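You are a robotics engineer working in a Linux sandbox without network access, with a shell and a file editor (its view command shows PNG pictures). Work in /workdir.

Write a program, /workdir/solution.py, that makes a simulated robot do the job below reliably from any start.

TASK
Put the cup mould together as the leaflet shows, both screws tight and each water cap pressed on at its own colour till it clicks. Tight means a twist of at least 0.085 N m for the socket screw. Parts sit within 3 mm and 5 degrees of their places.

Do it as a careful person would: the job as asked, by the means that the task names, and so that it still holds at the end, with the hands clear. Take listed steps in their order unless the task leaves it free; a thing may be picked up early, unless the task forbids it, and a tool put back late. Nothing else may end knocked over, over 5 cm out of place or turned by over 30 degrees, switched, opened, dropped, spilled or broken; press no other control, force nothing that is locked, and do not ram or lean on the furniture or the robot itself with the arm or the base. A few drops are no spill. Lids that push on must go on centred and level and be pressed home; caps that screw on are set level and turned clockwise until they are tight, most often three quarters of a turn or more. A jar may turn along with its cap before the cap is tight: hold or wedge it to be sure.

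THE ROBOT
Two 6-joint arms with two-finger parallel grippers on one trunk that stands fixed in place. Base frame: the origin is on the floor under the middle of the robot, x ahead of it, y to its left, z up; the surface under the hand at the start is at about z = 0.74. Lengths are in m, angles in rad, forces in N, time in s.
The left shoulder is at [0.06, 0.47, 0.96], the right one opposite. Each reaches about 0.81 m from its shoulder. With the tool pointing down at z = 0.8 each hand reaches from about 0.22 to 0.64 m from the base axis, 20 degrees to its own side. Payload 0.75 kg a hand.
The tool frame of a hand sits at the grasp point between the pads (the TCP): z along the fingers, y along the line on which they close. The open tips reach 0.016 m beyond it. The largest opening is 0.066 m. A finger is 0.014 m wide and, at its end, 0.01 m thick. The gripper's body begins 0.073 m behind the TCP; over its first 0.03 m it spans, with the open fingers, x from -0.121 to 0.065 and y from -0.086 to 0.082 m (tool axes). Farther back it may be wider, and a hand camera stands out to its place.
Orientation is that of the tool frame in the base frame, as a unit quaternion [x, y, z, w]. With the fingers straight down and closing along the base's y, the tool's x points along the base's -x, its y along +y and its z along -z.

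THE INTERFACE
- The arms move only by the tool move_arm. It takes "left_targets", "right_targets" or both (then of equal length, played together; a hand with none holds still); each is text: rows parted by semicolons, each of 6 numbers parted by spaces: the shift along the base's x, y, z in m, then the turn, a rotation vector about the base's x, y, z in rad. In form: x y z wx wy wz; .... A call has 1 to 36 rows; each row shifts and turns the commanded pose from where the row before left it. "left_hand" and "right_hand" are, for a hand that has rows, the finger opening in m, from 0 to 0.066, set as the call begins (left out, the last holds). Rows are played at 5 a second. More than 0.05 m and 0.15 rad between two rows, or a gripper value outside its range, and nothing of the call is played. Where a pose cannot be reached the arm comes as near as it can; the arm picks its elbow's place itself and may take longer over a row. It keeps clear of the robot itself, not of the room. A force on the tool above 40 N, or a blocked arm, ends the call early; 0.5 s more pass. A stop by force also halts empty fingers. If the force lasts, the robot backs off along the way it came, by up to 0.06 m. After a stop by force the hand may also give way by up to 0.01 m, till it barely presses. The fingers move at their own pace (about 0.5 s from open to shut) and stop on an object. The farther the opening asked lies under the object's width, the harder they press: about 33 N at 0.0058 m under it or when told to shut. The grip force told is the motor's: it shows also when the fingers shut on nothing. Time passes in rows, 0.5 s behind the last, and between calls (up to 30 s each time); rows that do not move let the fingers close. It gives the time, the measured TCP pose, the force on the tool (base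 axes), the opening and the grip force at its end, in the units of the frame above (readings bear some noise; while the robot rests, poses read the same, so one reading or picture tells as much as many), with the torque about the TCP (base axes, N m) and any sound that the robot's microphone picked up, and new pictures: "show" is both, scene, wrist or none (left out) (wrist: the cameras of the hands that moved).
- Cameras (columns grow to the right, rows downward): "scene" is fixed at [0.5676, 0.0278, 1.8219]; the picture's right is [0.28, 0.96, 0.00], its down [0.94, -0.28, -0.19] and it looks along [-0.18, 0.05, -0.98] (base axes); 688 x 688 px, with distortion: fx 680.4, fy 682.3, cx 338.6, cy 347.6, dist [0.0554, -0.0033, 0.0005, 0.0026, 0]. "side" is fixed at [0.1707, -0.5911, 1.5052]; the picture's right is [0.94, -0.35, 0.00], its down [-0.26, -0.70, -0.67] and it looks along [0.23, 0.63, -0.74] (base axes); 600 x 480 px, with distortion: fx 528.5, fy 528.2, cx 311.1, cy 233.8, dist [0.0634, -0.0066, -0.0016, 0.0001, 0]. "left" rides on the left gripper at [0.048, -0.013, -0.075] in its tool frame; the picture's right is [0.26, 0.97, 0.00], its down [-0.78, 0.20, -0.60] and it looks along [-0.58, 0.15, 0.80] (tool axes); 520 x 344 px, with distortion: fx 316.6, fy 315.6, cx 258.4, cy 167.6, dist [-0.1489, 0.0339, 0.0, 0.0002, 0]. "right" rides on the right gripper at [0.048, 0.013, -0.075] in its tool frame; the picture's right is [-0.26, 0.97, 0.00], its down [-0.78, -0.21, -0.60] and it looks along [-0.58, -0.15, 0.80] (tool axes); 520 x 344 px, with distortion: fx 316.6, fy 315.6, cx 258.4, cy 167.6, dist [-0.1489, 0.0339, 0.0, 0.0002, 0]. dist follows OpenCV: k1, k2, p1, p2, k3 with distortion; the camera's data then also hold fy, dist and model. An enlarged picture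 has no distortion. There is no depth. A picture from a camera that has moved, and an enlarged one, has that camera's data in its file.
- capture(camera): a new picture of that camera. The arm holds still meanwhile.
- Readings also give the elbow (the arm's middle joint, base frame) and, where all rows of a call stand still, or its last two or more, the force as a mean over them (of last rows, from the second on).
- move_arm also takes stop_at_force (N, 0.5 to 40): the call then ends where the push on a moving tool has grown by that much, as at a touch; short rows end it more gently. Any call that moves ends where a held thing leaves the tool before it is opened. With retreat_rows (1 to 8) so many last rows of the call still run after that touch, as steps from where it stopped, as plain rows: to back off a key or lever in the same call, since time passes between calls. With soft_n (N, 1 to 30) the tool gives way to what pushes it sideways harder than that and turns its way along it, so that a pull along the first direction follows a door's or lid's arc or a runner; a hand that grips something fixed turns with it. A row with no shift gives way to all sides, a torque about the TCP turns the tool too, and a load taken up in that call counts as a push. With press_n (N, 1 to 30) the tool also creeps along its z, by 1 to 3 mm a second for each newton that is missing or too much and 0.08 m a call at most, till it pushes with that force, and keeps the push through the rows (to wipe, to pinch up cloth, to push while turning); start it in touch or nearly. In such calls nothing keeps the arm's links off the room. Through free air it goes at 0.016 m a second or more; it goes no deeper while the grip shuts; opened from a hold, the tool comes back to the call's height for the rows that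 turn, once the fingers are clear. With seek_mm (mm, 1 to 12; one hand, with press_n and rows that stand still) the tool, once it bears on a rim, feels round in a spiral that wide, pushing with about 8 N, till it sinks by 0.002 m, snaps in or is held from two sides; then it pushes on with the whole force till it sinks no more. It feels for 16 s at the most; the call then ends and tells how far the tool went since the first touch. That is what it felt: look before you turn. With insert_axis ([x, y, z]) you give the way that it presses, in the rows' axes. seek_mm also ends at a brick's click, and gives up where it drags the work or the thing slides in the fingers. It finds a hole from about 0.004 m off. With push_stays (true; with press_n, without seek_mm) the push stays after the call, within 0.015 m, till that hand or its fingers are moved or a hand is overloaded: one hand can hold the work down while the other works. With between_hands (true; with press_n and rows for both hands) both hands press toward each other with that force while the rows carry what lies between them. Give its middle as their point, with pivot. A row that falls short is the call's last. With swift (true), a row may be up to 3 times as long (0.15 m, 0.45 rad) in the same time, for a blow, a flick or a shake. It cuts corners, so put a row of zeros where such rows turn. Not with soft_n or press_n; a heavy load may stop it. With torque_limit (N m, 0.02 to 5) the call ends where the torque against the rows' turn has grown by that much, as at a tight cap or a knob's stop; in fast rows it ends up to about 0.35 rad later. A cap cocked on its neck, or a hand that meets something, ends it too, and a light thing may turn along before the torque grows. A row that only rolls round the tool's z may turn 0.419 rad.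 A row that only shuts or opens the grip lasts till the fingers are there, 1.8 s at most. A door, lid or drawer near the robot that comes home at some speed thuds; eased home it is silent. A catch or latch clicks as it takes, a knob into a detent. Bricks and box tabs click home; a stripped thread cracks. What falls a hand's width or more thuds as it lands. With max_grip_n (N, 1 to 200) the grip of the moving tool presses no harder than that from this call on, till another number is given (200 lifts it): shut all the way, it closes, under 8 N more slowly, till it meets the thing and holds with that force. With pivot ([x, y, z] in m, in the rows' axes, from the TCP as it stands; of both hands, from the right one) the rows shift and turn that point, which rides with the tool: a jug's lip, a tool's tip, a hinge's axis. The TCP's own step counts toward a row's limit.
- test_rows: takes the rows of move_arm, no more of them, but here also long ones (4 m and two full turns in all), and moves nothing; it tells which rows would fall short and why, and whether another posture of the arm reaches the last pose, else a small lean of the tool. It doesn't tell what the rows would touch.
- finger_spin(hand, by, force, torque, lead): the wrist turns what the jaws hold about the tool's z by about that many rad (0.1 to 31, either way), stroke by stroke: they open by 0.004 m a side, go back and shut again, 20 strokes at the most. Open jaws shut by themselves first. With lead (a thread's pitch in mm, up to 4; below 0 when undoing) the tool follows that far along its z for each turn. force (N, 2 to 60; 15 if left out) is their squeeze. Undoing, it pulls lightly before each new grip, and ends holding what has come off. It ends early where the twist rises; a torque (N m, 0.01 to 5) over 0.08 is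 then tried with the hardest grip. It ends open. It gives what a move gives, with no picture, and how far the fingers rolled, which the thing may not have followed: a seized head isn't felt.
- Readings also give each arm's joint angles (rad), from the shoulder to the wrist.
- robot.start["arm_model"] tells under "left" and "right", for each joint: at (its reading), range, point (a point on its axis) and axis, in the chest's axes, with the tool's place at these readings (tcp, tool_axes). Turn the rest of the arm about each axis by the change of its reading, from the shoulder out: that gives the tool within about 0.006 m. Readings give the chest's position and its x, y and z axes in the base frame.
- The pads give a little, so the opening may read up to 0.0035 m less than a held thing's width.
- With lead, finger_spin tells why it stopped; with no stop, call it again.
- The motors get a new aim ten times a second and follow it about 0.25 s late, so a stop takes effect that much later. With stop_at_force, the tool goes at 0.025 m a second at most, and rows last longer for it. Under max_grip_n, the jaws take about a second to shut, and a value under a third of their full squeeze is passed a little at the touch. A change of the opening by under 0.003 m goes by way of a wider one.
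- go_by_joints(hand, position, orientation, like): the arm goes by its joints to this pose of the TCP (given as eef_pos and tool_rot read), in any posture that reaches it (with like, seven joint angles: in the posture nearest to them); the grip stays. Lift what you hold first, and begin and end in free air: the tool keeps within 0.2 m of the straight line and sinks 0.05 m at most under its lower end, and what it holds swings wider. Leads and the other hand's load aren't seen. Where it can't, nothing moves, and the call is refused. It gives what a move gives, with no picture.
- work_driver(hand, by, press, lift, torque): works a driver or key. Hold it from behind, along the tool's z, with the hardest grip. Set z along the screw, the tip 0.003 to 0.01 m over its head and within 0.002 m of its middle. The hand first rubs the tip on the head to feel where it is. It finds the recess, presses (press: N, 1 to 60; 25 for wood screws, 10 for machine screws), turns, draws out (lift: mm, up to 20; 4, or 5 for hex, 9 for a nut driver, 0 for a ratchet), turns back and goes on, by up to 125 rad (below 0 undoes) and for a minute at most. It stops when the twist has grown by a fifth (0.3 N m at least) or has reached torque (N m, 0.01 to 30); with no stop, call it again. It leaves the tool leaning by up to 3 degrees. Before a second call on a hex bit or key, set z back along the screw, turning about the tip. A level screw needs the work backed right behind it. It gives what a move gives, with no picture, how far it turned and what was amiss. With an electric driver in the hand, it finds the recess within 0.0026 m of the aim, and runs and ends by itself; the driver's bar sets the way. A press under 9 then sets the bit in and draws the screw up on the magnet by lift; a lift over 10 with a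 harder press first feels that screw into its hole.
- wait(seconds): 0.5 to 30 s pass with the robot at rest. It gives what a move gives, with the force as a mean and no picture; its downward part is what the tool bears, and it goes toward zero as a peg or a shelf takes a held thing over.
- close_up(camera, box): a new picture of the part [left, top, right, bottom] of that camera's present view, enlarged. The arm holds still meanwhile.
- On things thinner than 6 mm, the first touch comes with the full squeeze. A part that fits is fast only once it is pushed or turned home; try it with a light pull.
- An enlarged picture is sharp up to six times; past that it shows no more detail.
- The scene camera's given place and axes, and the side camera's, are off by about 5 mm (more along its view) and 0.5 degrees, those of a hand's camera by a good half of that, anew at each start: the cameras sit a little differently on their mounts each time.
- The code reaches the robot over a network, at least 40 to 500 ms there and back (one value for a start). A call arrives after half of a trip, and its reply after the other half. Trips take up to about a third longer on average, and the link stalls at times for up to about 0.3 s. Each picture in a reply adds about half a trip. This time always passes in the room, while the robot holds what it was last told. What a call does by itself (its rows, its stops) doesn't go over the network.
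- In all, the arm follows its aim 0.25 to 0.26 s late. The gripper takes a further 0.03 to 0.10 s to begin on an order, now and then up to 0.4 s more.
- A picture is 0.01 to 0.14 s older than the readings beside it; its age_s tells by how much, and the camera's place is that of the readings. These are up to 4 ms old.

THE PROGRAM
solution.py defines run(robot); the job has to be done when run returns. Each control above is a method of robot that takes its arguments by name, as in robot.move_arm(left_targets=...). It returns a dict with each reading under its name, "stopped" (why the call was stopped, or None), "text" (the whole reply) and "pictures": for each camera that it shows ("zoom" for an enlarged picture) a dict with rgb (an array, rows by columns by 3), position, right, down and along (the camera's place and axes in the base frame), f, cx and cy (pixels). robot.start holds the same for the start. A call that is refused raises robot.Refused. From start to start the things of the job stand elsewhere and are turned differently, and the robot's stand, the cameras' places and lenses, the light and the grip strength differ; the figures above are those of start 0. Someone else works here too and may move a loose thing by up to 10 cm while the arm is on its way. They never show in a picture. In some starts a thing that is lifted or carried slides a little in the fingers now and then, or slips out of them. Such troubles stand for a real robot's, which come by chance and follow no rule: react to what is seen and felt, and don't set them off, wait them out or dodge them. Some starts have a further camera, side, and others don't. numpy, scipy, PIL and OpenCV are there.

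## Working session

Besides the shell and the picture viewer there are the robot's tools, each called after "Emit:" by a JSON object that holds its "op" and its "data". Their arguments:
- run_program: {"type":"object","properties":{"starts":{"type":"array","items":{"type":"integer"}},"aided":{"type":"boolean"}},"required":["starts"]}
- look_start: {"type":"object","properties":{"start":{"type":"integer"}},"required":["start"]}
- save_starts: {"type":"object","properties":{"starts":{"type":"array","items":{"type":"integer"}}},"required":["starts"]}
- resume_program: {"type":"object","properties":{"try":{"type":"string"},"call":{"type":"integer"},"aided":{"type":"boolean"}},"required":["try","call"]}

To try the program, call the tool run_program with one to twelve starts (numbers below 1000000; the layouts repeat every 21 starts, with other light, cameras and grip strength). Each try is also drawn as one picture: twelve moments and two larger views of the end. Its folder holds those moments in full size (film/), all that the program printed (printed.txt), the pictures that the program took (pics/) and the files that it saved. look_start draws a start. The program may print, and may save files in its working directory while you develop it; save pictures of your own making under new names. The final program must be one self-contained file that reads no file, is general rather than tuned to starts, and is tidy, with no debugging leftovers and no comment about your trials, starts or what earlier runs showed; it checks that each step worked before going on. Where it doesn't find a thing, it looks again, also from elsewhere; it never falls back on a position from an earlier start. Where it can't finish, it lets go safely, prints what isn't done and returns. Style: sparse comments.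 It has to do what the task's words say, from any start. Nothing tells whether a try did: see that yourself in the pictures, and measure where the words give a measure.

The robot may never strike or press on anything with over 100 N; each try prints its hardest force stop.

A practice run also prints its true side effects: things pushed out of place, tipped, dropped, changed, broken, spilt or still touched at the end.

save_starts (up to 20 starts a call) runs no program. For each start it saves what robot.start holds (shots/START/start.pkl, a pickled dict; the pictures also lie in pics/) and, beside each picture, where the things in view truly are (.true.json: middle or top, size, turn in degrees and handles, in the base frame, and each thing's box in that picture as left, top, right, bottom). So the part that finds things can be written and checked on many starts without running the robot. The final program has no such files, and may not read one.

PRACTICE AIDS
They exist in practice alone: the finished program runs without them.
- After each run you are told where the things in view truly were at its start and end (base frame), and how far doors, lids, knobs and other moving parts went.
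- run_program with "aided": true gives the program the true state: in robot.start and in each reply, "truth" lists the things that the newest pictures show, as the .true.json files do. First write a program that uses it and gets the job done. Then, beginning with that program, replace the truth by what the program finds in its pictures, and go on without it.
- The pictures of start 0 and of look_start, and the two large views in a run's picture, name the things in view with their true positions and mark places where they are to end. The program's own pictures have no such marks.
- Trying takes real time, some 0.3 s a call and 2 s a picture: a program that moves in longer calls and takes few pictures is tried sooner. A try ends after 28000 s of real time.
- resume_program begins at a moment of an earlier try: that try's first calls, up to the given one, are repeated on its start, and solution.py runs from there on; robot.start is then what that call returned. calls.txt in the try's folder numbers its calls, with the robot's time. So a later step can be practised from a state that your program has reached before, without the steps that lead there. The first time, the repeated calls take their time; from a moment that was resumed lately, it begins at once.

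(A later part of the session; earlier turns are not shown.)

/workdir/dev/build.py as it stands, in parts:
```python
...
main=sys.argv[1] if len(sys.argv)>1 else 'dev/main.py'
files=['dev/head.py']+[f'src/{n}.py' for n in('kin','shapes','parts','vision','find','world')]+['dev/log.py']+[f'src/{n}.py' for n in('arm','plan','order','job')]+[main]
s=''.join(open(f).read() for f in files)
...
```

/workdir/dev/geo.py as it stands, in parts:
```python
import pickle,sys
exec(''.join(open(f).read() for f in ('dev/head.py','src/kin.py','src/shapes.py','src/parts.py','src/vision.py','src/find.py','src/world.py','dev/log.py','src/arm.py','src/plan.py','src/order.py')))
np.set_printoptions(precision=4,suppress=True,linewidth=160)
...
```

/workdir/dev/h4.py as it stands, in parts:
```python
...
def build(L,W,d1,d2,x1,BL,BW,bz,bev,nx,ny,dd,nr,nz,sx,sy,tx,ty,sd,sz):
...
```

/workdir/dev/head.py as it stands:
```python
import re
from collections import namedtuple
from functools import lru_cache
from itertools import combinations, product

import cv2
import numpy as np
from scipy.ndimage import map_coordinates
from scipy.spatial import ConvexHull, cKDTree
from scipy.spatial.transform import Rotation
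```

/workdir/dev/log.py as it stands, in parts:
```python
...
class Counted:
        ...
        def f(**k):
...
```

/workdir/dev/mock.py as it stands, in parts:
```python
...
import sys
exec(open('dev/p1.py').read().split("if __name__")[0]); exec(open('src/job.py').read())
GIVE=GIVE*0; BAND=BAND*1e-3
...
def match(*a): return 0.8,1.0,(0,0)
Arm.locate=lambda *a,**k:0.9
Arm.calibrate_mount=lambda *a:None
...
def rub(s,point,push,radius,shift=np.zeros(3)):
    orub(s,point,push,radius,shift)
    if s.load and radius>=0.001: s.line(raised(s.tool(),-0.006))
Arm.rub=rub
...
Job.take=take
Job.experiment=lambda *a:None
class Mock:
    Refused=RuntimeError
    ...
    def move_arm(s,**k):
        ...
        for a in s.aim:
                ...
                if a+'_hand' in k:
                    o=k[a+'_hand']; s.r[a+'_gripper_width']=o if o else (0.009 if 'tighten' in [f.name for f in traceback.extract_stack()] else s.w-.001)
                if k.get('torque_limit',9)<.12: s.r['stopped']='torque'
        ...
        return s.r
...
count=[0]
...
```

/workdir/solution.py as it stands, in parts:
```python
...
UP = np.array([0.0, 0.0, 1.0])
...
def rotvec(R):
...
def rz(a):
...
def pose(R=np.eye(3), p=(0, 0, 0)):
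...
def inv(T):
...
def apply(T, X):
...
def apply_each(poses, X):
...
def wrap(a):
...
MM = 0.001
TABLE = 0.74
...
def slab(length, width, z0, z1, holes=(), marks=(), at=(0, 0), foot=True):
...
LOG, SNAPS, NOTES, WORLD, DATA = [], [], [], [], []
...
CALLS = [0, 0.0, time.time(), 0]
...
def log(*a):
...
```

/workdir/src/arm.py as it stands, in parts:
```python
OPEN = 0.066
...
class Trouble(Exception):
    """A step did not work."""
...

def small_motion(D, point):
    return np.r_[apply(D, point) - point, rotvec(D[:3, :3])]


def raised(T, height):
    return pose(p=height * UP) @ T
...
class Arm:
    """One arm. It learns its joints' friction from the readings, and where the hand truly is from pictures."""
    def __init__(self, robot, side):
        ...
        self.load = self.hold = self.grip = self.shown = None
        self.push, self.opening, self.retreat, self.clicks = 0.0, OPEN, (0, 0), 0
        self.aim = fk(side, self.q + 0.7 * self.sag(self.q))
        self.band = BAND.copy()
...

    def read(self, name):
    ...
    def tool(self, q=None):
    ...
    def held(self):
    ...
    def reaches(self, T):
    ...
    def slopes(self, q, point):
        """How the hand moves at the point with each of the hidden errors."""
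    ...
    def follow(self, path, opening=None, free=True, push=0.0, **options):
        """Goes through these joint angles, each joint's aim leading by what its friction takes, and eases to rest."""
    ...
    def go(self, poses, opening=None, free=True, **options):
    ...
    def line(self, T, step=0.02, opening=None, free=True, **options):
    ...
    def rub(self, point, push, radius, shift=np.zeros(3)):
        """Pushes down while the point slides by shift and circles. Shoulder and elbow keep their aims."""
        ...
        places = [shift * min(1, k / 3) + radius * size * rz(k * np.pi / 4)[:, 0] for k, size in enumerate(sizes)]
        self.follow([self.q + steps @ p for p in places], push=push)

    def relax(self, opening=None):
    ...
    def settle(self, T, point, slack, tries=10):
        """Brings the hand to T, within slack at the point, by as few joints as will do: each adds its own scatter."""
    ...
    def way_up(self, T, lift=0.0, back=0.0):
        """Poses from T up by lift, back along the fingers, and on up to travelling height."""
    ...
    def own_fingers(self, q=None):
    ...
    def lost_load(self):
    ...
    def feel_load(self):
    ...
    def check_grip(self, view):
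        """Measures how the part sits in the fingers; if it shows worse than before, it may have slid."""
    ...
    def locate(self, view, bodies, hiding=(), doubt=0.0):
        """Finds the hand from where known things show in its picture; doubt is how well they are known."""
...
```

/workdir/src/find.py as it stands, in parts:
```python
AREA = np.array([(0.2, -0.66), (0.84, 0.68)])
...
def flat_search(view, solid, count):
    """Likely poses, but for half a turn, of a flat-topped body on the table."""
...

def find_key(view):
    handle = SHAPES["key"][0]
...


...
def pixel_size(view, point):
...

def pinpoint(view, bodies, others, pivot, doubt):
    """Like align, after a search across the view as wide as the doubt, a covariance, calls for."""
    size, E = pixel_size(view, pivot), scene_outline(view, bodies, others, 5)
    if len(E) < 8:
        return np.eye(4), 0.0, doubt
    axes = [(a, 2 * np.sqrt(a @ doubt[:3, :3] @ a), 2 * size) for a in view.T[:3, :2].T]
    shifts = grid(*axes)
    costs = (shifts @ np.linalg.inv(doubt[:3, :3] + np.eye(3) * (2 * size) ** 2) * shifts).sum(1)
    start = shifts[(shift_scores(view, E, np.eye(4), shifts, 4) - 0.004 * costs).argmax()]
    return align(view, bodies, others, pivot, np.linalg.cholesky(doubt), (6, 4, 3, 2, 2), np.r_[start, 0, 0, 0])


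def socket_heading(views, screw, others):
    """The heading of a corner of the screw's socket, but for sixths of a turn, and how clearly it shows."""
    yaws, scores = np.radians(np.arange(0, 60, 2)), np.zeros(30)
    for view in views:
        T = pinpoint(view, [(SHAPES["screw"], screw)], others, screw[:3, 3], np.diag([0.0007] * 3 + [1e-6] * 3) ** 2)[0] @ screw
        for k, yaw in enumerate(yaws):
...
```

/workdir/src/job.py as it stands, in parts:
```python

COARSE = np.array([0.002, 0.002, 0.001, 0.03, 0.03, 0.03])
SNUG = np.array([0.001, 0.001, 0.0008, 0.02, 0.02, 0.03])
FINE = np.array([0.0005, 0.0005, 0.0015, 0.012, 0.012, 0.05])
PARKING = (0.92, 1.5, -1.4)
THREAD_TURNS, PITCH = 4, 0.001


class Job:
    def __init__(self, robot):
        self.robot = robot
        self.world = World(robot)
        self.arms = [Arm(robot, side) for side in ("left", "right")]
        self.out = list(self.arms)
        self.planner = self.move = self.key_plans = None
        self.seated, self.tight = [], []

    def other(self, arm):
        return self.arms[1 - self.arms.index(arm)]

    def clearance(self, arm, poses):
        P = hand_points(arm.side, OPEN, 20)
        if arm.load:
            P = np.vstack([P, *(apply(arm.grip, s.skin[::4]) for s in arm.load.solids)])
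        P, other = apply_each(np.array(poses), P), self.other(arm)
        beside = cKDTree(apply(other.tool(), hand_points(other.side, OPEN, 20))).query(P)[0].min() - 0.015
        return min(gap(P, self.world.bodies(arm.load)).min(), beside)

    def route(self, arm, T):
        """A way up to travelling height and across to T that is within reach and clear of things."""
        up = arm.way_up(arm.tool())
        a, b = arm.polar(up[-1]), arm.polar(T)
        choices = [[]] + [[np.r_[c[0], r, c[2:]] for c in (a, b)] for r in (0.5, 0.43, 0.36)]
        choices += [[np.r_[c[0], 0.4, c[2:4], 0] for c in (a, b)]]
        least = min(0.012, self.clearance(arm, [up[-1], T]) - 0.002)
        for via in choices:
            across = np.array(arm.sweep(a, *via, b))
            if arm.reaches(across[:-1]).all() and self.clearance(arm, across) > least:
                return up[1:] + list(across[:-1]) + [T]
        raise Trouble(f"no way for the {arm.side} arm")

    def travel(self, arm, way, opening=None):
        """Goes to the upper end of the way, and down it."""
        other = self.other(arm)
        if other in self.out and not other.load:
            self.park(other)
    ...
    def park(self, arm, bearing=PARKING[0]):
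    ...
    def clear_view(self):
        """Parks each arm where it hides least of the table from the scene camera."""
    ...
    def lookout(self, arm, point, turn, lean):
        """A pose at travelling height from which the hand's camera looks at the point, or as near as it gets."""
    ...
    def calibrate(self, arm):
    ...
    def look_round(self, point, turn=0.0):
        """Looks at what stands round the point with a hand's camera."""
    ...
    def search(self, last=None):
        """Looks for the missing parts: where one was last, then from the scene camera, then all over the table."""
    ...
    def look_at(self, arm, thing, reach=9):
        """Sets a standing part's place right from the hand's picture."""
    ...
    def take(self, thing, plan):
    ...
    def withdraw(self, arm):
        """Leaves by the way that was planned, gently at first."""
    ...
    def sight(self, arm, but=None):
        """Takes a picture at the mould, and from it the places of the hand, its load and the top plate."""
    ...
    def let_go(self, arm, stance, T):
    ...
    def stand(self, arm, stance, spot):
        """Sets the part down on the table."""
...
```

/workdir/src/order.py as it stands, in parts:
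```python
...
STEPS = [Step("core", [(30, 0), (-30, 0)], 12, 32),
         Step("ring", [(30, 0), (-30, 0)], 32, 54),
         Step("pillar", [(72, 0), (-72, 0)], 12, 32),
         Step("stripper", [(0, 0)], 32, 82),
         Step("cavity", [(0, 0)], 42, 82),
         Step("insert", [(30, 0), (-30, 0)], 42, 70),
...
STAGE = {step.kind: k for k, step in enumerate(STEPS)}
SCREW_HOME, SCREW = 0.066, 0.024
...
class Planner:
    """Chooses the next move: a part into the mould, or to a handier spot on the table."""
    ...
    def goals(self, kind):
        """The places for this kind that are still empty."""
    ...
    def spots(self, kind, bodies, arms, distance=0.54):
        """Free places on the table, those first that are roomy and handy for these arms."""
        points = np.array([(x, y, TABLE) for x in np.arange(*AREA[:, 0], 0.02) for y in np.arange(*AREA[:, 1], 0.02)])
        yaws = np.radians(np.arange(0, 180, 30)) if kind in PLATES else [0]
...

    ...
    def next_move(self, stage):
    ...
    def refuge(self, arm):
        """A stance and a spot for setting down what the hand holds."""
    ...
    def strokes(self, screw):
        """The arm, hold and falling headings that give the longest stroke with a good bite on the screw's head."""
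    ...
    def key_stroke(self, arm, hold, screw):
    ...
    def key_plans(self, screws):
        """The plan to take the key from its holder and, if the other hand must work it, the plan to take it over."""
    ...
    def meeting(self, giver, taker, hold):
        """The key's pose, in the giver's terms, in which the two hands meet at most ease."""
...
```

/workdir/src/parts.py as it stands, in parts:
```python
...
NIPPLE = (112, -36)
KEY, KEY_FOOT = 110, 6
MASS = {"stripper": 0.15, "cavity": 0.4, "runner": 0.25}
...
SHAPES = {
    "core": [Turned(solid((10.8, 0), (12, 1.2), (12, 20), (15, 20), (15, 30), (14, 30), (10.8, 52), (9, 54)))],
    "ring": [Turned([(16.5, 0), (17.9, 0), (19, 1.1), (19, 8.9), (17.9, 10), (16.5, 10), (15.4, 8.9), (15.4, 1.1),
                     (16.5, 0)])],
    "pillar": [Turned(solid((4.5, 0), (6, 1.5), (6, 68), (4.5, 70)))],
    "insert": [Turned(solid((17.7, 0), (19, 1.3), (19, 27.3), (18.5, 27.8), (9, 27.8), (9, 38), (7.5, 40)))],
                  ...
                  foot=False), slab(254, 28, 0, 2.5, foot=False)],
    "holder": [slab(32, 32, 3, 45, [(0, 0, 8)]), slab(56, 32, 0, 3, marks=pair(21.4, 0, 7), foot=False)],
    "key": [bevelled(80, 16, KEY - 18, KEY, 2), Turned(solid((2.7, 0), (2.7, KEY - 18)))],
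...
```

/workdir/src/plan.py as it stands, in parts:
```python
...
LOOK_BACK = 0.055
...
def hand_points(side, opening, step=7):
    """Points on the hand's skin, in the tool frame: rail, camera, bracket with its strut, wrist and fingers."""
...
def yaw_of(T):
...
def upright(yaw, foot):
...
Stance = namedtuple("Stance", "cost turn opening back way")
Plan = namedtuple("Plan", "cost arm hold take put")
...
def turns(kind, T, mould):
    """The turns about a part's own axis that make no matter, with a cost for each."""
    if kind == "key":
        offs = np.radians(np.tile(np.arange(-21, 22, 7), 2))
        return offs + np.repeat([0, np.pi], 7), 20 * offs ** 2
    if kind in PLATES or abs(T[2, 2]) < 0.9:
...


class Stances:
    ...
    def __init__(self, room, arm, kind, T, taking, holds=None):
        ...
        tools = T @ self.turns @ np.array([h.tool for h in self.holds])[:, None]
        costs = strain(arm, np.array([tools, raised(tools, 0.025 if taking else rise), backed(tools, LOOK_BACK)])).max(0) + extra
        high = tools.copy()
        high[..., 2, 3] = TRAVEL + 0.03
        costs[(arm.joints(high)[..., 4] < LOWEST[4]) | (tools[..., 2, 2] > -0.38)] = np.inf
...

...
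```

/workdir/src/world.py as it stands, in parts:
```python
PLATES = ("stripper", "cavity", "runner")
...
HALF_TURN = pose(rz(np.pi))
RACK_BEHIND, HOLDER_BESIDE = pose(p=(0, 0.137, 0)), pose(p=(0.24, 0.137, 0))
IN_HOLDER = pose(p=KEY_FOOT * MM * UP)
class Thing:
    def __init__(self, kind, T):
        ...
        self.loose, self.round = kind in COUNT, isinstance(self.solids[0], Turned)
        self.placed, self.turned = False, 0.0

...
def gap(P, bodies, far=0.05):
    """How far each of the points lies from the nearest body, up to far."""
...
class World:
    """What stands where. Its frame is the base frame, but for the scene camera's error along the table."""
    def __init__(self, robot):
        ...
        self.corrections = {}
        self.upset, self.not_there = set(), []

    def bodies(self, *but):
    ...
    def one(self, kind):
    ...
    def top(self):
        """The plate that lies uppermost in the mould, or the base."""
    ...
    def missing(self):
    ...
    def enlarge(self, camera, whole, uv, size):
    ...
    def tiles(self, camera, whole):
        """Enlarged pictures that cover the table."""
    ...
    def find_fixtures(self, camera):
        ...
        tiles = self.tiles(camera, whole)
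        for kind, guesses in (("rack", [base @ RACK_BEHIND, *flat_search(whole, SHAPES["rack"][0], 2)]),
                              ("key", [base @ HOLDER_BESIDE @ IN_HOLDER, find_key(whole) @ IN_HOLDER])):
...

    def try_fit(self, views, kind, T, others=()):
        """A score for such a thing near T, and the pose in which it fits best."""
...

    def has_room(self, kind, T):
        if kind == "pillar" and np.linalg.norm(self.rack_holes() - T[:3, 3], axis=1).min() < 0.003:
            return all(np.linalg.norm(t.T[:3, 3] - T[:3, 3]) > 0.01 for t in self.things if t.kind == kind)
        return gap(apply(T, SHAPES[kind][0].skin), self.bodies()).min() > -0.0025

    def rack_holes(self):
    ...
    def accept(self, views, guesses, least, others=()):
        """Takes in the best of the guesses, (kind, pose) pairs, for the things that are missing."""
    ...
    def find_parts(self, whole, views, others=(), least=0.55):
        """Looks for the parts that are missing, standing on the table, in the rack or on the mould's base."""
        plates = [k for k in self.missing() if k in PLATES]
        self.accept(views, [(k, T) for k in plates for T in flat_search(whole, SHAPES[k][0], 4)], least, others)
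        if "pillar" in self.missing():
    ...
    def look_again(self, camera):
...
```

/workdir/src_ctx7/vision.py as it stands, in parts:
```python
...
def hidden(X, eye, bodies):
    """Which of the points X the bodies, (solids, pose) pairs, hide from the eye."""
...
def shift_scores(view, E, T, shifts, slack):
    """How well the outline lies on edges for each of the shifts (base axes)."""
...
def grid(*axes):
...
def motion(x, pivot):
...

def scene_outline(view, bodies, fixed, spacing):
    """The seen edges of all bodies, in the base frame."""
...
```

```bash
cd /workdir; python3 - <<'EOF'
import re
def sub(path, old, new):
    s=open(path).read(); assert s.count(old)==1,(path,old,s.count(old)); open(path,'w').write(s.replace(old,new))

# ---- find: depth-free pinpoint
s=open('src/find.py').read()
a=s.index('def pinpoint'); b=s.index('def socket_heading')
s=s[:a]+'''def pinpoint(view, bodies, others, pivot, doubt):
    """Like align, for a covariance as the prior. It searches first, and takes no depth from how large things show."""
    size, E = pixel_size(view, pivot), scene_outline(view, bodies, others, 5)
    if len(E) < 8:
        return np.eye(4), 0.0, doubt
    H = null_space([np.r_[pivot - view.T[:3, 3], 0, 0, 0]]).T
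    prior = H @ doubt @ H.T + 1e-12 * np.eye(5)
    shifts = grid(*[(a, 2.5 * np.sqrt(a @ doubt[:3, :3] @ a), 2 * size) for a in view.T[:3, :2].T])
    costs = (shifts @ np.linalg.inv(doubt[:3, :3] + np.eye(3) * (2 * size) ** 2) * shifts).sum(1)
    start = np.r_[shifts[(shift_scores(view, E, np.eye(4), shifts, 4) - 0.004 * costs).argmax()], 0, 0, 0]
    D, share, C = align(view, bodies, others, pivot, H.T @ np.linalg.cholesky(prior), (6, 4, 3, 2, 2), start)
    gain = doubt @ H.T @ np.linalg.inv(prior)
    left = doubt - gain @ (prior - H @ C @ H.T) @ gain.T + np.diag([size] * 3 + [10 * size] * 3) ** 2
    return motion(gain @ H @ small_motion(D, pivot), pivot), share, left


'''+s[b:]
open('src/find.py','w').write(s)
sub('dev/head.py','from scipy.ndimage','from scipy.linalg import null_space\nfrom scipy.ndimage')
sub('dev/head.py','import namedtuple','import Counter, namedtuple')
sm='''def small_motion(D, point):
    return np.r_[apply(D, point) - point, rotvec(D[:3, :3])]


'''
sub('src/arm.py',sm,'')
sub('src/vision.py','def scene_outline',sm+'def scene_outline')

# ---- arm: shoulder-only dip, cloud
sub('src/arm.py','''        self.follow([self.q + steps @ p for p in places], push=push)
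''','''        self.follow([self.q + steps @ p for p in places], free=False, push=push)

    def slant(self, point):
        """How the point moves, for each unit that it rises, when the shoulder alone moves."""
        way = self.slopes(self.q, point)[:3, 1]
        return way / way[2]

    def dip(self, point, depth):
        """Lowers the point by the shoulder alone, so that the other joints add no scatter."""
        step = -depth / self.slopes(self.q, point)[2, 1] * np.eye(6)[1]
        self.follow([self.q + k * step for k in (0.5, 1)], free=False)
''')
sub('src/arm.py','''        self.push, self.opening, self.retreat, self.clicks = 0.0, OPEN, (0, 0), 0
''','''        self.push, self.opening, self.retreat, self.clicks, self.mishaps = 0.0, OPEN, (0, 0), 0, Counter()
''')
sub('src/plan.py','''.max(0) + extra
        high =''','''.max(0) + extra
        costs += [[3 * arm.mishaps[kind, hold.lean]] for hold in self.holds]
        high =''')

# ---- world
sub('src/world.py','self.placed, self.turned = False, 0.0','self.placed, self.turned, self.twisted = False, 0.0, 0.0')
sub('src/world.py','self.upset, self.not_there = set(), []','self.upset, self.not_there, self.lost = set(), [], []')
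s=open('src/world.py').read()
a=s.index('        for kind, guesses in (("rack"'); b=s.index('    def try_fit')
s=s[:a]+'''        self.find_fixture(tiles, "rack", [base @ RACK_BEHIND, *flat_search(whole, SHAPES["rack"][0], 2)])
        self.find_key(whole, tiles)
        return whole, tiles

    def find_fixture(self, views, kind, guesses):
        score, T = max((self.try_fit(views, kind, T @ turn) for T in guesses for turn in (np.eye(4), HALF_TURN)), key=first)
        self.things.append(Thing(kind, T))
        log(kind, round(score, 2), ((inv(self.one("base").T) @ T)[:2, 3] * 1e3).round(1), np.degrees(np.arctan2(T[1, 0], T[0, 0])).round())  #D

    def find_key(self, whole, tiles):
        base = self.one("base").T
        self.things = [t for t in self.things if t.kind not in ("key", "holder")]
        self.find_fixture(tiles, "key", [base @ HOLDER_BESIDE @ IN_HOLDER, find_handle(whole) @ IN_HOLDER])
        under = pose(base[:3, :3], [*self.one("key").T[:2, 3], TABLE])
        self.find_fixture(tiles, "holder", [under, under @ pose(rz(np.pi / 2))])

'''+s[b:]
s=s.replace('''    def has_room(self, kind, T):
''','''    def has_room(self, kind, T):
        if any(t.kind == kind and np.linalg.norm((t.T - T)[:3, 3]) < 0.003 for t in self.lost):
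            return all(np.linalg.norm((t.T - T)[:3, 3]) > 0.005 for t in self.things if t.kind == kind)
''')
s=s.replace('''        plates = [k for k in self.missing() if k in PLATES]
''','''        self.accept(views, [(t.kind, t.T) for t in self.lost if t.T[2, 3] > TABLE + 0.002], least, others)
        plates = [k for k in self.missing() if k in PLATES]
''')
open('src/world.py','w').write(s)
sub('src/find.py','def find_key(view)','def find_handle(view)')
sub('src/order.py','''        points = np.array([(x, y, TABLE) for x in np.arange(*AREA[:, 0], 0.02)''','''        if kind == "key":
            return [upright(yaw, p) for p in self.world.rack_holes() for yaw in np.arange(6) * np.pi / 6]
        points = np.array([(x, y, TABLE) for x in np.arange(*AREA[:, 0], 0.02)''')
sub('src/parts.py','KEY, KEY_FOOT = 110, 6','KEY, KEY_FOOT, HOLDER = 110, 6, 45')
sub('src/parts.py','slab(32, 32, 3, 45,','slab(32, 32, 3, HOLDER,')
EOF
python3 - <<'EOF'
s=open('/workdir/src/job.py').read()
def cut(a,b):
    i=s.index('    def '+a+'('); j=s.index('    def '+b+'(') if b else len(s); return s[i:j]
scout='''

PARKING = (0.92, 1.5, -1.4)


class Scout:
    """Moves both arms about the table, and looks with them."""

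    def __init__(self, robot):
        self.robot = robot
        self.world = World(robot)
        self.arms = [Arm(robot, side) for side in ("left", "right")]
        self.out = list(self.arms)

    def other(self, arm):
        return self.arms[1 - self.arms.index(arm)]

    def clearance(self, arm, poses):
        P, other = cloud(arm, poses), self.other(arm)
        beside = cKDTree(cloud(other, [other.tool()])).query(P)[0].min() - 0.015
        return min(gap(P, self.world.bodies(arm.load)).min(), beside)

'''+cut('route','search')+'''    def search(self, places=()):
        """Looks for the missing parts: at the likely places, then from the scene camera, then all over the table."""
        for turn, place in product((0, 0.8, -0.8), places):
            if self.world.missing():
                self.look_round(np.r_[place[:2], TABLE], turn)
        if places and self.world.missing():
            self.clear_view()
            self.world.look_again("scene")
        for k, y in enumerate(np.arange(-0.45, 0.5, 0.18)):
            for x in (0.33, 0.5, 0.65)[::(-1) ** k]:
                if self.world.missing():
                    self.look_round(np.array([x, y, TABLE]))

'''+cut('look_at','take')+cut('sight','off')+'''    def posts(self, arm, point, poses):
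        """Two poses from which the other hand's camera sees the point from different sides, clear of these poses."""
        helper, found = self.other(arm), []
        taken = cKDTree(cloud(arm, [*poses, *arm.way_up(arm.tool(), *arm.retreat)]))
        for turn, lean in product(np.linspace(-1.5, 1.5, 13), (0, 0.15, 0.3, 0.45, 0.6)):
            T = self.lookout(helper, point, turn, lean)
            eye, P = (T @ helper.mount)[:3, 3], cloud(helper, [T])
            x, y, z = apply(inv(T @ helper.mount), point)
            if not helper.reaches(T) or np.hypot(x, y) > 0.3 * z or gap(P, self.world.bodies()).min() < 0.02:
                continue
            hiding = [*self.world.bodies(arm.load), arm.own_fingers()]
            if taken.query(P)[0].min() > 0.04 and not hidden(point[None] + 0.002 * UP, eye, hiding)[0]:
                ray = (point - eye) / np.linalg.norm(point - eye)
                found.append((T, (np.eye(3) - np.outer(ray, ray)) / z ** 2))
        pairs = [(np.trace(np.linalg.inv(a + b + 0.1 * np.eye(3))), [A, B]) for (A, a), (B, b) in combinations(found, 2)]
        log("   posts", len(found), [((T @ helper.mount)[:3, 3] - point).round(2) for T in min(pairs, key=first)[1]] if pairs else "")  #D
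        return min(pairs, key=first)[1] if pairs else [T for T, _ in found]

    def watch(self, arm, target, point, posts, doubt):
        """Measures, with the other hand's camera, how the load stands to the target at the point."""
        helper, thing, world, views = self.other(arm), arm.load, self.world, []
        arm.feel_load()
        thing.T, doubt = arm.held(), np.diag(doubt) ** 2
        before = thing.T  #D
        for post in posts:
            if np.linalg.norm((helper.tool() - post)[:3, 3]) > 0.01:
                self.travel(helper, [post], OPEN)
            view, hands = helper.view(), [arm.own_fingers(), helper.own_fingers()]
            helper.locate(view, world.bodies(thing, world.one("leaflet")), [thing.body, *hands], 0.0005)
            near = helper.enlarge(view, (point + thing.T[:3, 3]) / 2 + 0.004 * UP, 0.05)
            D, seen, _ = pinpoint(near, [target.body], [*world.bodies(target), *hands], point, np.diag(ROUGH) ** 2)
            view.T, near.T = inv(D) @ view.T, inv(D) @ near.T
            log("   target", round(seen, 2), (small_motion(D, point)[:3] * 1e3).round(2))  #D
            for picture in (view, near) if thing.kind == "key" else (near,):
                D, share, left = pinpoint(picture, [thing.body], [*world.bodies(thing), *hands], thing.T[:3, 3], doubt)
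                log("   load", round(share, 2), (small_motion(D, thing.T[:3, 3]) * 1e3).round(2))  #D
                if min(seen, share) > 0.3:
                    thing.T, doubt = D @ thing.T, left
            views.append(near)
            DATA.append(("watch", CALLS[3], target.kind, target.T.copy(), thing.kind, before, thing.T.copy(), arm.own_fingers()[1], arm.width, view, near)) if len(DATA) < 30 else 0  #D
        arm.grip = inv(arm.tool()) @ thing.T
        posts.reverse()
        return views
'''
scout=scout.replace('''PARKING = (0.92, 1.5, -1.4)

''','''PARKING = (0.92, 1.5, -1.4)
ROUGH = np.array([0.001, 0.001, 0.001, 1e-4, 1e-4, 1e-4])


def cloud(arm, poses):
    """Points on the hand and its load, in all these poses."""
    P = [hand_points(arm.side, OPEN, 20)]
    if arm.load:
        P += [apply(arm.grip, s.skin[::4]) for s in arm.load.solids]
    return apply_each(np.array(poses), np.vstack(P)).reshape(-1, 3)

''')
open('/workdir/src/scout.py','w').write(scout)
fitter='''

COARSE = np.array([0.002, 0.002, 0.001, 0.03, 0.03, 0.03])
SNUG = np.array([0.001, 0.001, 0.0008, 0.02, 0.02, 0.03])
FINE = np.array([0.0005, 0.0005, 0.0015, 0.012, 0.012, 0.05])


class Fitter(Scout):
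    """Takes things up and puts them in their places."""

    wanted = None

'''+cut('take','sight')+cut('off','fit')+'''    def aim_at(self, arm, mouth, slack, tries=4):
        """Holds the load over the mouth, on the line along which the shoulder will lower it."""
        point = mouth[:3, 3]
        for height in (0.003, None):
            height = height or max(arm.held()[2, 3] - point[2], 0.001)
            arm.settle(pose(p=height * arm.slant(point)) @ mouth @ inv(arm.grip), point, slack, tries)
        log("   ready", self.off(arm, mouth), (((arm.held()[:3, 3] - point) - arm.slant(point) * (arm.held()[2, 3] - point[2]))[:2] * 1e3).round(2))  #D

    def lower(self, arm, seat):
        """Lowers the load toward its seat for as long as it goes."""
        before = np.inf
        while 0.001 < (arm.held() - seat)[2, 3] < before - 0.003:
            before = (arm.held() - seat)[2, 3]
            arm.line(raised(seat, max(before - 0.011, 0)) @ inv(arm.grip), 0.003, free=False)
            log("   down", self.off(arm, seat), arm.read("contact_force"))  #D

    def peck(self, arm, target, mouth, posts):
        """Sets the tip of a thin thing on the mouth of its hole again and again, till it sinks in."""
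        point, slack, doubt = mouth[:3, 3], FINE * (0.8, 0.8, 0.7, 1.5, 1.5, 0.6), [0.0008] * 3 + [0.012] * 3
        for attempt in range(24):
            self.aim_at(arm, mouth, slack)
            arm.dip(point, arm.held()[2, 3] - point[2] + 0.003)
            log("   dipped", self.off(arm, mouth), arm.read("contact_force"))  #D
            self.watch(arm, target, point, posts, doubt)
            x, y, z = arm.held()[:3, 3] - point
            log("   pecked", self.off(arm, mouth))  #D
            if z < -0.0016 and np.hypot(x, y) < 0.002:
                log("NOTE pecks", arm.load.kind, target.kind, attempt + 1)  #D
                return
            for _ in range(3):
                if arm.held()[2, 3] < point[2] + 0.0012:
                    arm.dip(point, arm.held()[2, 3] - point[2] - 0.003)
        raise Trouble(f"the {arm.load.kind} does not go into its hole")

    def hover(self, arm, target, mouth, poses):
        """Brings the tip over the mouth and the other hand to watch it; gives that hand's posts and pictures."""
        point = mouth[:3, 3]
        arm.line(raised(mouth, 0.009) @ inv(arm.grip), 0.005)
        posts = self.posts(arm, point, [T @ inv(arm.grip) for T in poses])
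        views = self.watch(arm, target, point, posts, [0.003, 0.003, 0.002, 0.03, 0.03, 0.02])
        log("   hovering", self.off(arm, mouth))  #D
        return posts, views

    def fit(self, arm, stance, goal):
        """Puts the part into the mould: it is rubbed round the rim till it sinks, and then pressed home."""
        thing, base = arm.load, self.world.one("base")
        step, plate, cap = STEPS[STAGE[thing.kind]], thing.kind in PLATES, "cap" in thing.kind
        rim = (step.rim - step.foot) * MM
        host = base if plate or cap else self.world.top()
        half_turns = round((yaw_of(host.T) - yaw_of(base.T)) / np.pi)
        level = upright(yaw_of(base.T) + np.pi * half_turns, [*base.T[:2, 3], host.T[2, 3]])
        place = inv(level) @ goal @ stance.turn
        slack = FINE * (1, 1, 1, 1, 1, 0.12) * 1.5 if plate else FINE
        clicks = arm.clicks

        def seat(height=0.0):
            return raised(host.T @ place, height)

        def off():
            return (arm.held() - seat())[:3, 3]

        def height():
            return off()[2] + 0.05 * plate * abs(arm.held()[2, 0])

        def rub_in():
            anew = True
            for attempt in range(12):
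                if anew:
                    arm.line(seat(rim + 0.005) @ inv(arm.grip), 0.005, free=attempt == 0)
                    self.sight(arm)
                    log("   hover", self.off(arm, seat()))  #D
                    self.aim_at(arm, seat(rim), slack, 3)
                    arm.dip(seat(rim)[:3, 3], off()[2] - rim + 0.0005)
                    log("   touch", self.off(arm, seat()), arm.read("contact_force"))  #D
                arm.rub(arm.held()[:3, 3], 6 + attempt % 3, 0.001 + 0.0004 * min(attempt, 6), -off() * (1, 1, 0))
                log("   rubbed", self.off(arm, seat()), arm.read("contact_force"))  #D
                self.sight(arm)
                log("   now at", self.off(arm, seat()))  #D
                if height() < rim - 0.004 and np.hypot(*off()[:2]) < 0.007:
                    log("NOTE slow fit", thing.kind, attempt) if attempt > 2 else 0  #D
                    return
                anew = attempt % 3 == 2 or arm.held()[2, 2] < np.cos(0.035)
            raise Trouble(f"the {thing.kind} does not go in")

        def press_home():
            for push in (6, 10, 14, 18, 22, 26) if cap else (6, 9, 12):
                self.lower(arm, seat())
                arm.rub(arm.held()[:3, 3], push, 0.00017 * min(push - 6, 6), -off() * (1, 1, 0) * (push > 6))
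                log("   pressed", push, self.off(arm, seat()), arm.read("contact_force"))  #D
                self.sight(arm)
                log("   sits", self.off(arm, seat()))  #D
                if arm.clicks > clicks if cap else height() < 0.0015 + 0.0001 * (push - 6):
                    return True
                if cap and push > 6 and height() > 0.0035:
                    break
            return False

        self.travel(arm, arm.way_up(seat(max(stance.way[0], rim + 0.014)) @ inv(arm.grip)))
        self.sight(arm)
        arm.retreat, home = (stance.way[0], 0), False
        try:
            if thing.kind == "screw":
                self.peck(arm, host, seat(rim), self.hover(arm, host, seat(rim), [seat()])[0])
                self.lower(arm, seat(0.001))
                self.park(self.other(arm))
            else:
                for _ in range(5 if cap else 1):
                    if not home:
                        rub_in()
                        home = press_home()
        except Trouble:
            if not arm.lost_load():
                raise
        self.let_go(arm, stance, arm.held())
        self.confirm(arm, thing, seat(), home)
        self.withdraw(arm)

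    def confirm(self, arm, thing, seat, pressed):
        """Checks in a picture that the part which was let go sits in its place."""
        view = self.sight(arm, thing)
        others, fits = [*self.world.bodies(thing), arm.own_fingers()], []
        for T in (seat,) if pressed else (seat, raised(seat, (thing.T - seat)[2, 3]), thing.T):
            D, share, _ = align(view, [(thing.solids, T)], others, T[:3, 3], [0.0005, 0.0005, 0.004, 0.01, 0.01, 0.005],
                                (12, 8, 6, 4, 3, 2, 2))
            fits.append((share, D @ T))
        share, T = max(fits, key=first)
        log("   placed", thing.kind, pressed, round(share, 2), (small_motion(T @ inv(seat), seat[:3, 3]) * 1e3).round(1))  #D
        if share < (0.3 if pressed else 0.42):
            raise Trouble(f"the {thing.kind} is not in its place")
        thing.placed = pressed or "cap" not in thing.kind and np.linalg.norm((T - seat)[:3, 3]) < 0.0022
        thing.T, self.wanted = seat if thing.placed else T, None
        if not thing.placed:
            raise Trouble(f"the {thing.kind} does not go home")
'''
open('/workdir/src/fitter.py','w').write(fitter)
job='''

THREAD_TURNS, PITCH = 4, 0.001
# Past its seat the screw's twist grows by about 0.22 N m for each radian.
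TIGHT, AMPLE = np.radians([25, 33])
SIXTH = np.pi / 3


class Job(Fitter):
    """Builds the mould in the leaflet's order."""

    def __init__(self, robot):
        super().__init__(robot)
        self.planner = self.key_plan = self.worker = self.key_home = None
        self.seated, self.places = [], []

    def run_in(self, screw):
        """Turns the screw down by strokes of the whole hand about its axis, till the fingers slide on it."""
        arm, hold, yaws = self.planner.strokes(screw)
        log("run in", arm.side, np.degrees(hold.lean), np.degrees(yaws[[0, -1]]), hold.tool[:3, 3])  #D
        plate, opening = self.world.top(), hold.openings[0]
        place, heading, bite = (inv(plate.T) @ screw.T)[:, 3], None, False

        def at(yaw, height=0.0):
            screw.T[:2, 3] = (plate.T @ place)[:2]
            return upright(yaw, [*screw.T[:2, 3], TABLE + SCREW_HOME + height]) @ hold.tool

        self.travel(arm, arm.way_up(at(yaws[0], 0.012)), opening)
        arm.opening, arm.retreat = opening, (0.02, 0)
        for _ in range(50):
            left = 2 * np.pi * THREAD_TURNS - screw.turned
            screw.T[2, 3] = TABLE + SCREW_HOME + PITCH * max(left / 2 / np.pi, 0)
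            view, head = self.sight(arm, screw), apply(screw.T, 0.021 * UP)
            if left < 0:
                near, before = arm.enlarge(view, head, 0.03), heading
                heading, clear = socket_heading([near], screw.T, [arm.own_fingers()])
                log("   heading", np.degrees(heading).round(1), round(clear, 2))  #D
                if bite and before is not None and abs(wrap(6 * (heading - before))) < 1:
                    self.seated.append(screw)
                    log("NOTE seated", np.degrees(screw.turned).round())  #D
                    return self.withdraw(arm)
            height = max(screw.T[2, 3] - TABLE - SCREW_HOME - 0.001, 0.0007)
            arm.line(at(yaws[0], height + 0.001), 0.004)
            n = arm.settle(at(yaws[0], height), head, SNUG * (1, 1, 0.8, 1, 1, 1), 4)
            arm.relax(0)
            log("   shut", n, arm.width, (small_motion(arm.tool() @ inv(at(yaws[0])), head) * 1e3).round(1))  #D
            yaw, bite = yaws[0], 0.0065 < arm.width < 0.0108
            if bite:
                span = left + 0.6 if left >= 0 else SIXTH / 2 + 0.01
                arm.go([at(y, height) for y in yaws[1:] if yaws[0] - y < span], free=False)
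                yaw -= wrap(yaws[0] - yaw_of(arm.tool() @ inv(hold.tool)) - 2) + 2
                screw.turned += yaws[0] - yaw
            log("   turned", np.degrees(screw.turned).round(), arm.width, arm.read("contact_force"), arm.read("wrist_torque"), (small_motion(arm.tool() @ inv(at(yaw)), head) * 1e3).round(1))  #D
            arm.relax(opening)
            arm.go([at(yaw, 0.006), *(at(y, 0.012) for y in np.linspace(yaw, yaws[0], 2 + int((yaws[0] - yaw) / 0.14)))])
        raise Trouble("the screw does not run down")

    def hand_over(self, giver, hold):
        taker = self.other(giver)
        self.travel(giver, [self.planner.meeting(giver, taker, hold) @ inv(giver.grip)])
        giver.check_grip(giver.view())
        stance = Stance(0, HALF_TURN, hold.openings[0], LOOK_BACK, (0, 0))
        self.take(giver.load, Plan(0, taker, hold, stance, stance))

    def fetch_key(self):
        """Gives the arm that holds the key ready for work."""
        key = self.world.one("key")
        if not any(arm.load for arm in self.arms):
            self.key_plan, self.worker = self.planner.key_plans(self.seated)
            log("key", self.key_plan.arm.side, np.degrees(self.key_plan.hold.lean), self.key_plan.take, self.worker and np.degrees(self.worker[1].lean))  #D
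            self.wanted = key
            self.take(key, self.key_plan)
        if self.worker and self.key_plan.arm.load:
            self.hand_over(self.key_plan.arm, self.worker[1])
        return next(arm for arm in self.arms if arm.load)

    def tighten(self, screw):
        """Turns the seated screw on with the key, and reads how far off its socket."""
        arm = self.fetch_key()
        yaws = self.planner.key_stroke(arm, arm.hold, screw)[1]
        if yaws is None:
            raise Trouble("no way to work the key")

        def head(yaw, height=0.0):
            return upright(yaw, apply(screw.T, (SCREW + height) * UP))

        def heading(views):
            angle, clear = socket_heading(views, screw.T, [arm.load.body])
            log("   heading", np.degrees(angle).round(1), round(clear, 2))  #D
            return angle

        middle = yaws[len(yaws) // 2]
        self.travel(arm, arm.way_up(head(middle, 0.025) @ inv(arm.grip)))
        self.sight(arm)
        arm.retreat = (0.02, 0)
        posts, views = self.hover(arm, screw, head(middle), [head(yaw) for yaw in yaws[::4]])
        now = heading(views)
        for _ in range(6):
            start = yaws[0] - (yaws[0] - now) % SIXTH
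            end = max(yaws[-1], start - (AMPLE - screw.twisted) - 0.1)
            log("   stroke", np.degrees([yaws[0], start, end, yaws[-1]]).round())  #D
            arm.line(head(start, 0.006) @ inv(arm.grip))
            self.watch(arm, screw, head(0)[:3, 3], posts, [0.001] * 3 + [0.012] * 3)
            self.peck(arm, screw, head(start), posts)
            depth = (arm.held() - head(0))[2, 3]
            try:
                arm.go([head(yaw, depth) @ inv(arm.grip) for yaw in np.linspace(start, end, 9)], free=False, push=4.0)
            except Stop:
                arm.feel_load()
            log("   turned", self.off(arm, head(end)), arm.read("contact_force"), arm.read("wrist_torque"), arm.width)  #D
            arm.relax()
            arm.line(raised(arm.tool(), 0.012), 0.002, free=False)
            before, now = now, heading(self.watch(arm, screw, head(0)[:3, 3], posts, [0.002] * 3 + [0.02] * 3))
            screw.twisted += (before - now + 0.15) % SIXTH - 0.15
            log("NOTE twisted", np.degrees(screw.twisted).round(1), self.off(arm, head(end)))  #D
            if screw.twisted > TIGHT:
                return self.withdraw(arm)
        raise Trouble("the screw does not follow the key")

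    def return_key(self):
        arm, stance, holder = self.key_plan.arm, self.key_plan.take, self.world.one("holder")
        if not arm.load:
            self.hand_over(self.other(arm), self.key_plan.hold)
        key, home = arm.load, pose(self.key_home[:3, :3], apply(holder.T, IN_HOLDER[:3, 3]))
        mouth = raised(home, (HOLDER - KEY_FOOT) * MM)
        self.travel(arm, arm.way_up(raised(mouth, 0.02) @ inv(arm.grip)))
        self.sight(arm)
        arm.retreat = stance.way
        self.peck(arm, holder, mouth, self.hover(arm, holder, mouth, [home])[0])
        self.lower(arm, home)
        self.park(self.other(arm))
        self.let_go(arm, stance, home)
        self.look_at(arm, key)
        self.wanted = None
        self.withdraw(arm)

    def carry_out(self, move):
        arm, thing = move.plan.arm, move.thing
        log(thing.kind, arm.side, np.degrees(move.plan.hold.lean).round(), [(round(s.cost, 1), round(yaw_of(s.turn), 2), *np.round([s.opening, s.back, *s.way], 3).tolist()) for s in move.plan[3:]], thing.T[:3, 3], move.goal[:3, 3], move.final)  #D
        self.wanted, self.was = thing, Thing(thing.kind, thing.T)
        arm.mishaps[thing.kind, move.plan.hold.lean] += 1
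        self.take(thing, move.plan)
        (self.fit if move.final else self.stand)(arm, move.plan.put, move.goal)
        arm.mishaps[thing.kind, move.plan.hold.lean] -= 1
        self.wanted = None

    def free_hands(self):
        """Takes the hands away from the work, and sets down the part that they still hold."""
        for arm in self.out[:]:
            if arm.load and arm.lost_load():
                arm.load.T, arm.load = arm.held(), None
            if not arm.load:
                arm.relax(max(arm.opening, arm.width))
            self.withdraw(arm)
        for arm in self.arms:
            if arm.load and arm.load.loose:
                self.stand(arm, *self.planner.refuge(arm))
                self.wanted = None

    def recover(self):
        """Clears the hands and finds again the thing that they were at."""
        self.free_hands()
        world, thing = self.world, self.wanted
        if thing and not any(arm.load for arm in self.arms):
            if thing.kind == "key":
                self.clear_view()
                whole = world.picture("scene")
                world.find_key(whole, world.tiles("scene", whole))
            elif thing in world.things and not thing.placed:
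                world.things.remove(thing)
                world.upset.add(thing.kind)
                world.lost = [self.was, thing]
                self.places = [t.middle for t in world.lost][:1 + (np.linalg.norm(thing.middle - self.was.middle)> 0.08)]
            self.wanted = None
        if world.missing() and not any(arm.load for arm in self.arms):
            self.search(self.places)

    def advance(self, stage):
        """Takes the next action of this step of the leaflet; False when none is left."""
        screws = [t for t in self.world.things if t.kind == "screw" and t.placed]
        loose, slack = [t for t in screws if t not in self.seated], [t for t in screws if t.twisted <= TIGHT]
        if self.planner.goals(STEPS[stage].kind):
            self.carry_out(self.planner.next_move(stage))
        elif loose:
            self.run_in(loose[0])
        elif slack:
            self.tighten(slack[0])
        elif any(arm.load for arm in self.arms):
            self.return_key()
        else:
            return False
        return True

    def assemble(self):
        for stage in range(len(STEPS)):
            troubles, troubled, busy = 0, False, True
            while busy:
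                try:
                    if troubled:
                        self.recover()
                    troubled = False
                    busy = self.advance(stage)
                except Trouble as trouble:
                    log("TROUBLE", trouble)  #D
                    troubles, troubled = troubles + 1, True
                    if troubles > 9:
                        raise

    def prepare(self):
        self.clear_view()
        self.world.find_parts(*self.world.find_fixtures("scene"))
        log("missing", self.world.missing())  #D
        for arm in self.arms:
            self.calibrate(arm)
        self.search()
        self.planner = Planner(self.world, self.arms)

    def work(self):
        try:
            self.prepare()
            self.assemble()
        except Trouble as trouble:
            log("NOTE gave up:", trouble)
            self.free_hands()
        for arm in self.out[:]:
            self.park(arm)
'''
job=job.replace('''            self.take(key, self.key_plan)
''','''            self.take(key, self.key_plan)
            self.key_home = key.T
''')
open('/workdir/src/job.py','w').write(job)
b=open('/workdir/dev/build.py').read().replace("'order','job'","'order','scout','fitter','job'"); open('/workdir/dev/build.py','w').write(b)
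EOF
python3 dev/build.py; wc solution.py; python3 -m pyflakes solution.py 2>&1 | head
```

```text
  2461  15558 121150 solution.py
python3.13: No module named pyflakes
```

```bash
cd /workdir; python3 - <<'EOF'
def sub(path, old, new):
    s=open(path).read(); assert s.count(old)==1,(path,old,s.count(old)); open(path,'w').write(s.replace(old,new))
sub('src/job.py','''            self.wanted = key
            self.take(key, self.key_plan)
            self.key_home = key.T
''','''            self.wanted, self.key_yaw = key, yaw_of(key.T @ self.key_plan.take.turn)
            self.take(key, self.key_plan)
''')
sub('src/job.py','pose(self.key_home[:3, :3], apply(holder.T, IN_HOLDER[:3, 3]))','upright(self.key_yaw, apply(holder.T, IN_HOLDER[:3, 3]))')
sub('src/job.py','self.worker = self.key_home = None','self.worker = self.key_yaw = self.was = None')
s=open('dev/mock.py').read()
s=s.replace("exec(open('src/job.py').read())","exec(''.join(open(f'src/{n}.py').read() for n in('scout','fitter','job')))")
s=s.replace("Arm.locate=","""def pinpoint(view,bodies,others,pivot,doubt): return np.eye(4),0.9,doubt
HEAD=[0.3]
def socket_heading(*a):
    if 'tighten' in [f.name for f in traceback.extract_stack()]: HEAD[0]-=0.3
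    return HEAD[0]%(np.pi/3),0.5
def slide(view,solids,T,*a): return T
World.picture=lambda *a,**k:None
World.tiles=lambda *a:None
World.find_key=lambda *a:None
World.look_again=lambda s,*a:s.find_parts()
World.look_with_hand=lambda s,*a:s.missing() and s.find_parts()
Arm.locate=""")
s=s.replace("'tighten' in [f.name for f in traceback.extract_stack()] else s.w","'run_in' in [f.name for f in traceback.extract_stack()] else s.w")
s=s.replace("if s.load and radius>=0.001","if s.load and radius>=0.001 and push<9")
s=s.replace("Job.experiment=lambda *a:None\n","""class Ears(Arm):
    pass
orub2=Arm.rub
def rub2(s,point,push,*a):
    orub2(s,point,push,*a); s.clicks+=push==10
Arm.rub=rub2
def dump(): pass
""")
open('dev/mock.py','w').write(s)
EOF
export OMP_NUM_THREADS=1 OPENBLAS_NUM_THREADS=1
(time python3 dev/mock.py 5 2>&1 | tail -20) 2>&1; grep -n "posts\|^.* key \|stroke\|run in" my/mock.txt | cut -c1-220
```

```text
[403 p122 680s 36r] NOTE pecks screw runner 1
[437 p135 744s 38r] NOTE pecks screw runner 1
[512 p148 924s 40r] NOTE seated 1470.0
[587 p161 1096s 42r] NOTE seated 1500.0
[635 p181 1181s 46r] NOTE pecks key screw 1
[643 p185 1191s 46r] NOTE twisted 17.2 [ 0.12  0.    9.05  0.   -0.01  0.  ]
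[656 p193 1204s 46r] NOTE pecks key screw 1
[664 p197 1214s 46r] NOTE twisted 34.4 [ 0.05 -0.    9.23  0.   -0.02 -0.  ]
[689 p210 1251s 47r] NOTE pecks key screw 1
[697 p214 1261s 47r] NOTE twisted 17.2 [ 0.15  0.    9.04  0.   -0.01  0.  ]
[710 p222 1273s 48r] NOTE pecks key screw 1
[718 p226 1283s 48r] NOTE twisted 34.4 [-0.13 -0.01  9.01 -0.    0.01 -0.  ]
[757 p239 1356s 49r] NOTE pecks key holder 1
[878, 1561.6000000000013, 1797872606.3040886, 274]

real	0m54.956s
user	0m48.314s
sys	0m4.283s
564:[389 p114 658s 36r]    posts 7 [array([-0.21, -0.19,  0.14]), array([ 0.03, -0.29,  0.14])]
611:[423 p127 719s 38r]    posts 21 [array([-0.27, -0.11,  0.14]), array([-0.01, -0.3 ,  0.14])]
641:[445 p136 764s 39r] run in left 8.0 [  52.5 -127.5] [0.0023 0.     0.0351]
729:[513 p148 927s 41r] run in left 0.0 [  60. -120.] [0.0041 0.     0.034 ]
826:[588 p161 1099s 44r] key right 59.99999999999999 Stance(cost=np.float64(2.1786167193925614), turn=array([[-0.9703, -0.2419,  0.    ,  0.    ],
832:[591 p162 1113s 44r]    seen key 0.8 [0. 0. 0.]
834:[593 p163 1116s 44r]    seen key 0.8 [0. 0. 0.]
846:[602 p166 1134s 44r]    seen key 0.8 [0. 0. 0.]
848:[604 p167 1136s 44r]    seen key 0.8 [0. 0. 0.]
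865:[616 p169 1158s 45r]    posts 3 [array([-0.09, -0.26,  0.13]), array([ 0.02, -0.28,  0.13])]
876:[622 p173 1169s 45r]    stroke [ 18.   0. -39. -92.]
897:[635 p181 1181s 46r] NOTE pecks key screw 1
911:[643 p185 1191s 46r]    stroke [ 18. -17. -39. -92.]
932:[656 p193 1204s 46r] NOTE pecks key screw 1
952:[669 p198 1227s 47r]    posts 4 [array([-0.06, -0.27,  0.13]), array([ 0.  , -0.32,  0.13])]
964:[676 p202 1239s 47r]    stroke [ 28.   8. -30. -82.]
985:[689 p210 1251s 47r] NOTE pecks key screw 1
999:[697 p214 1261s 47r]    stroke [ 28.  -9. -30. -82.]
1020:[710 p222 1273s 48r] NOTE pecks key screw 1
1039:[724 p228 1304s 48r]    seen key 0.8 [0. 0. 0.]
1041:[726 p229 1306s 48r]    seen key 0.8 [0. 0. 0.]
1059:[739 p231 1329s 49r]    posts 33 [array([-0.07,  0.27,  0.19]), array([-0.31,  0.  ,  0.19])]
1086:[757 p239 1356s 49r] NOTE pecks key holder 1
1099:[766 p240 1373s 50r]    seen key 0.8 [0. 0. 0.]
```

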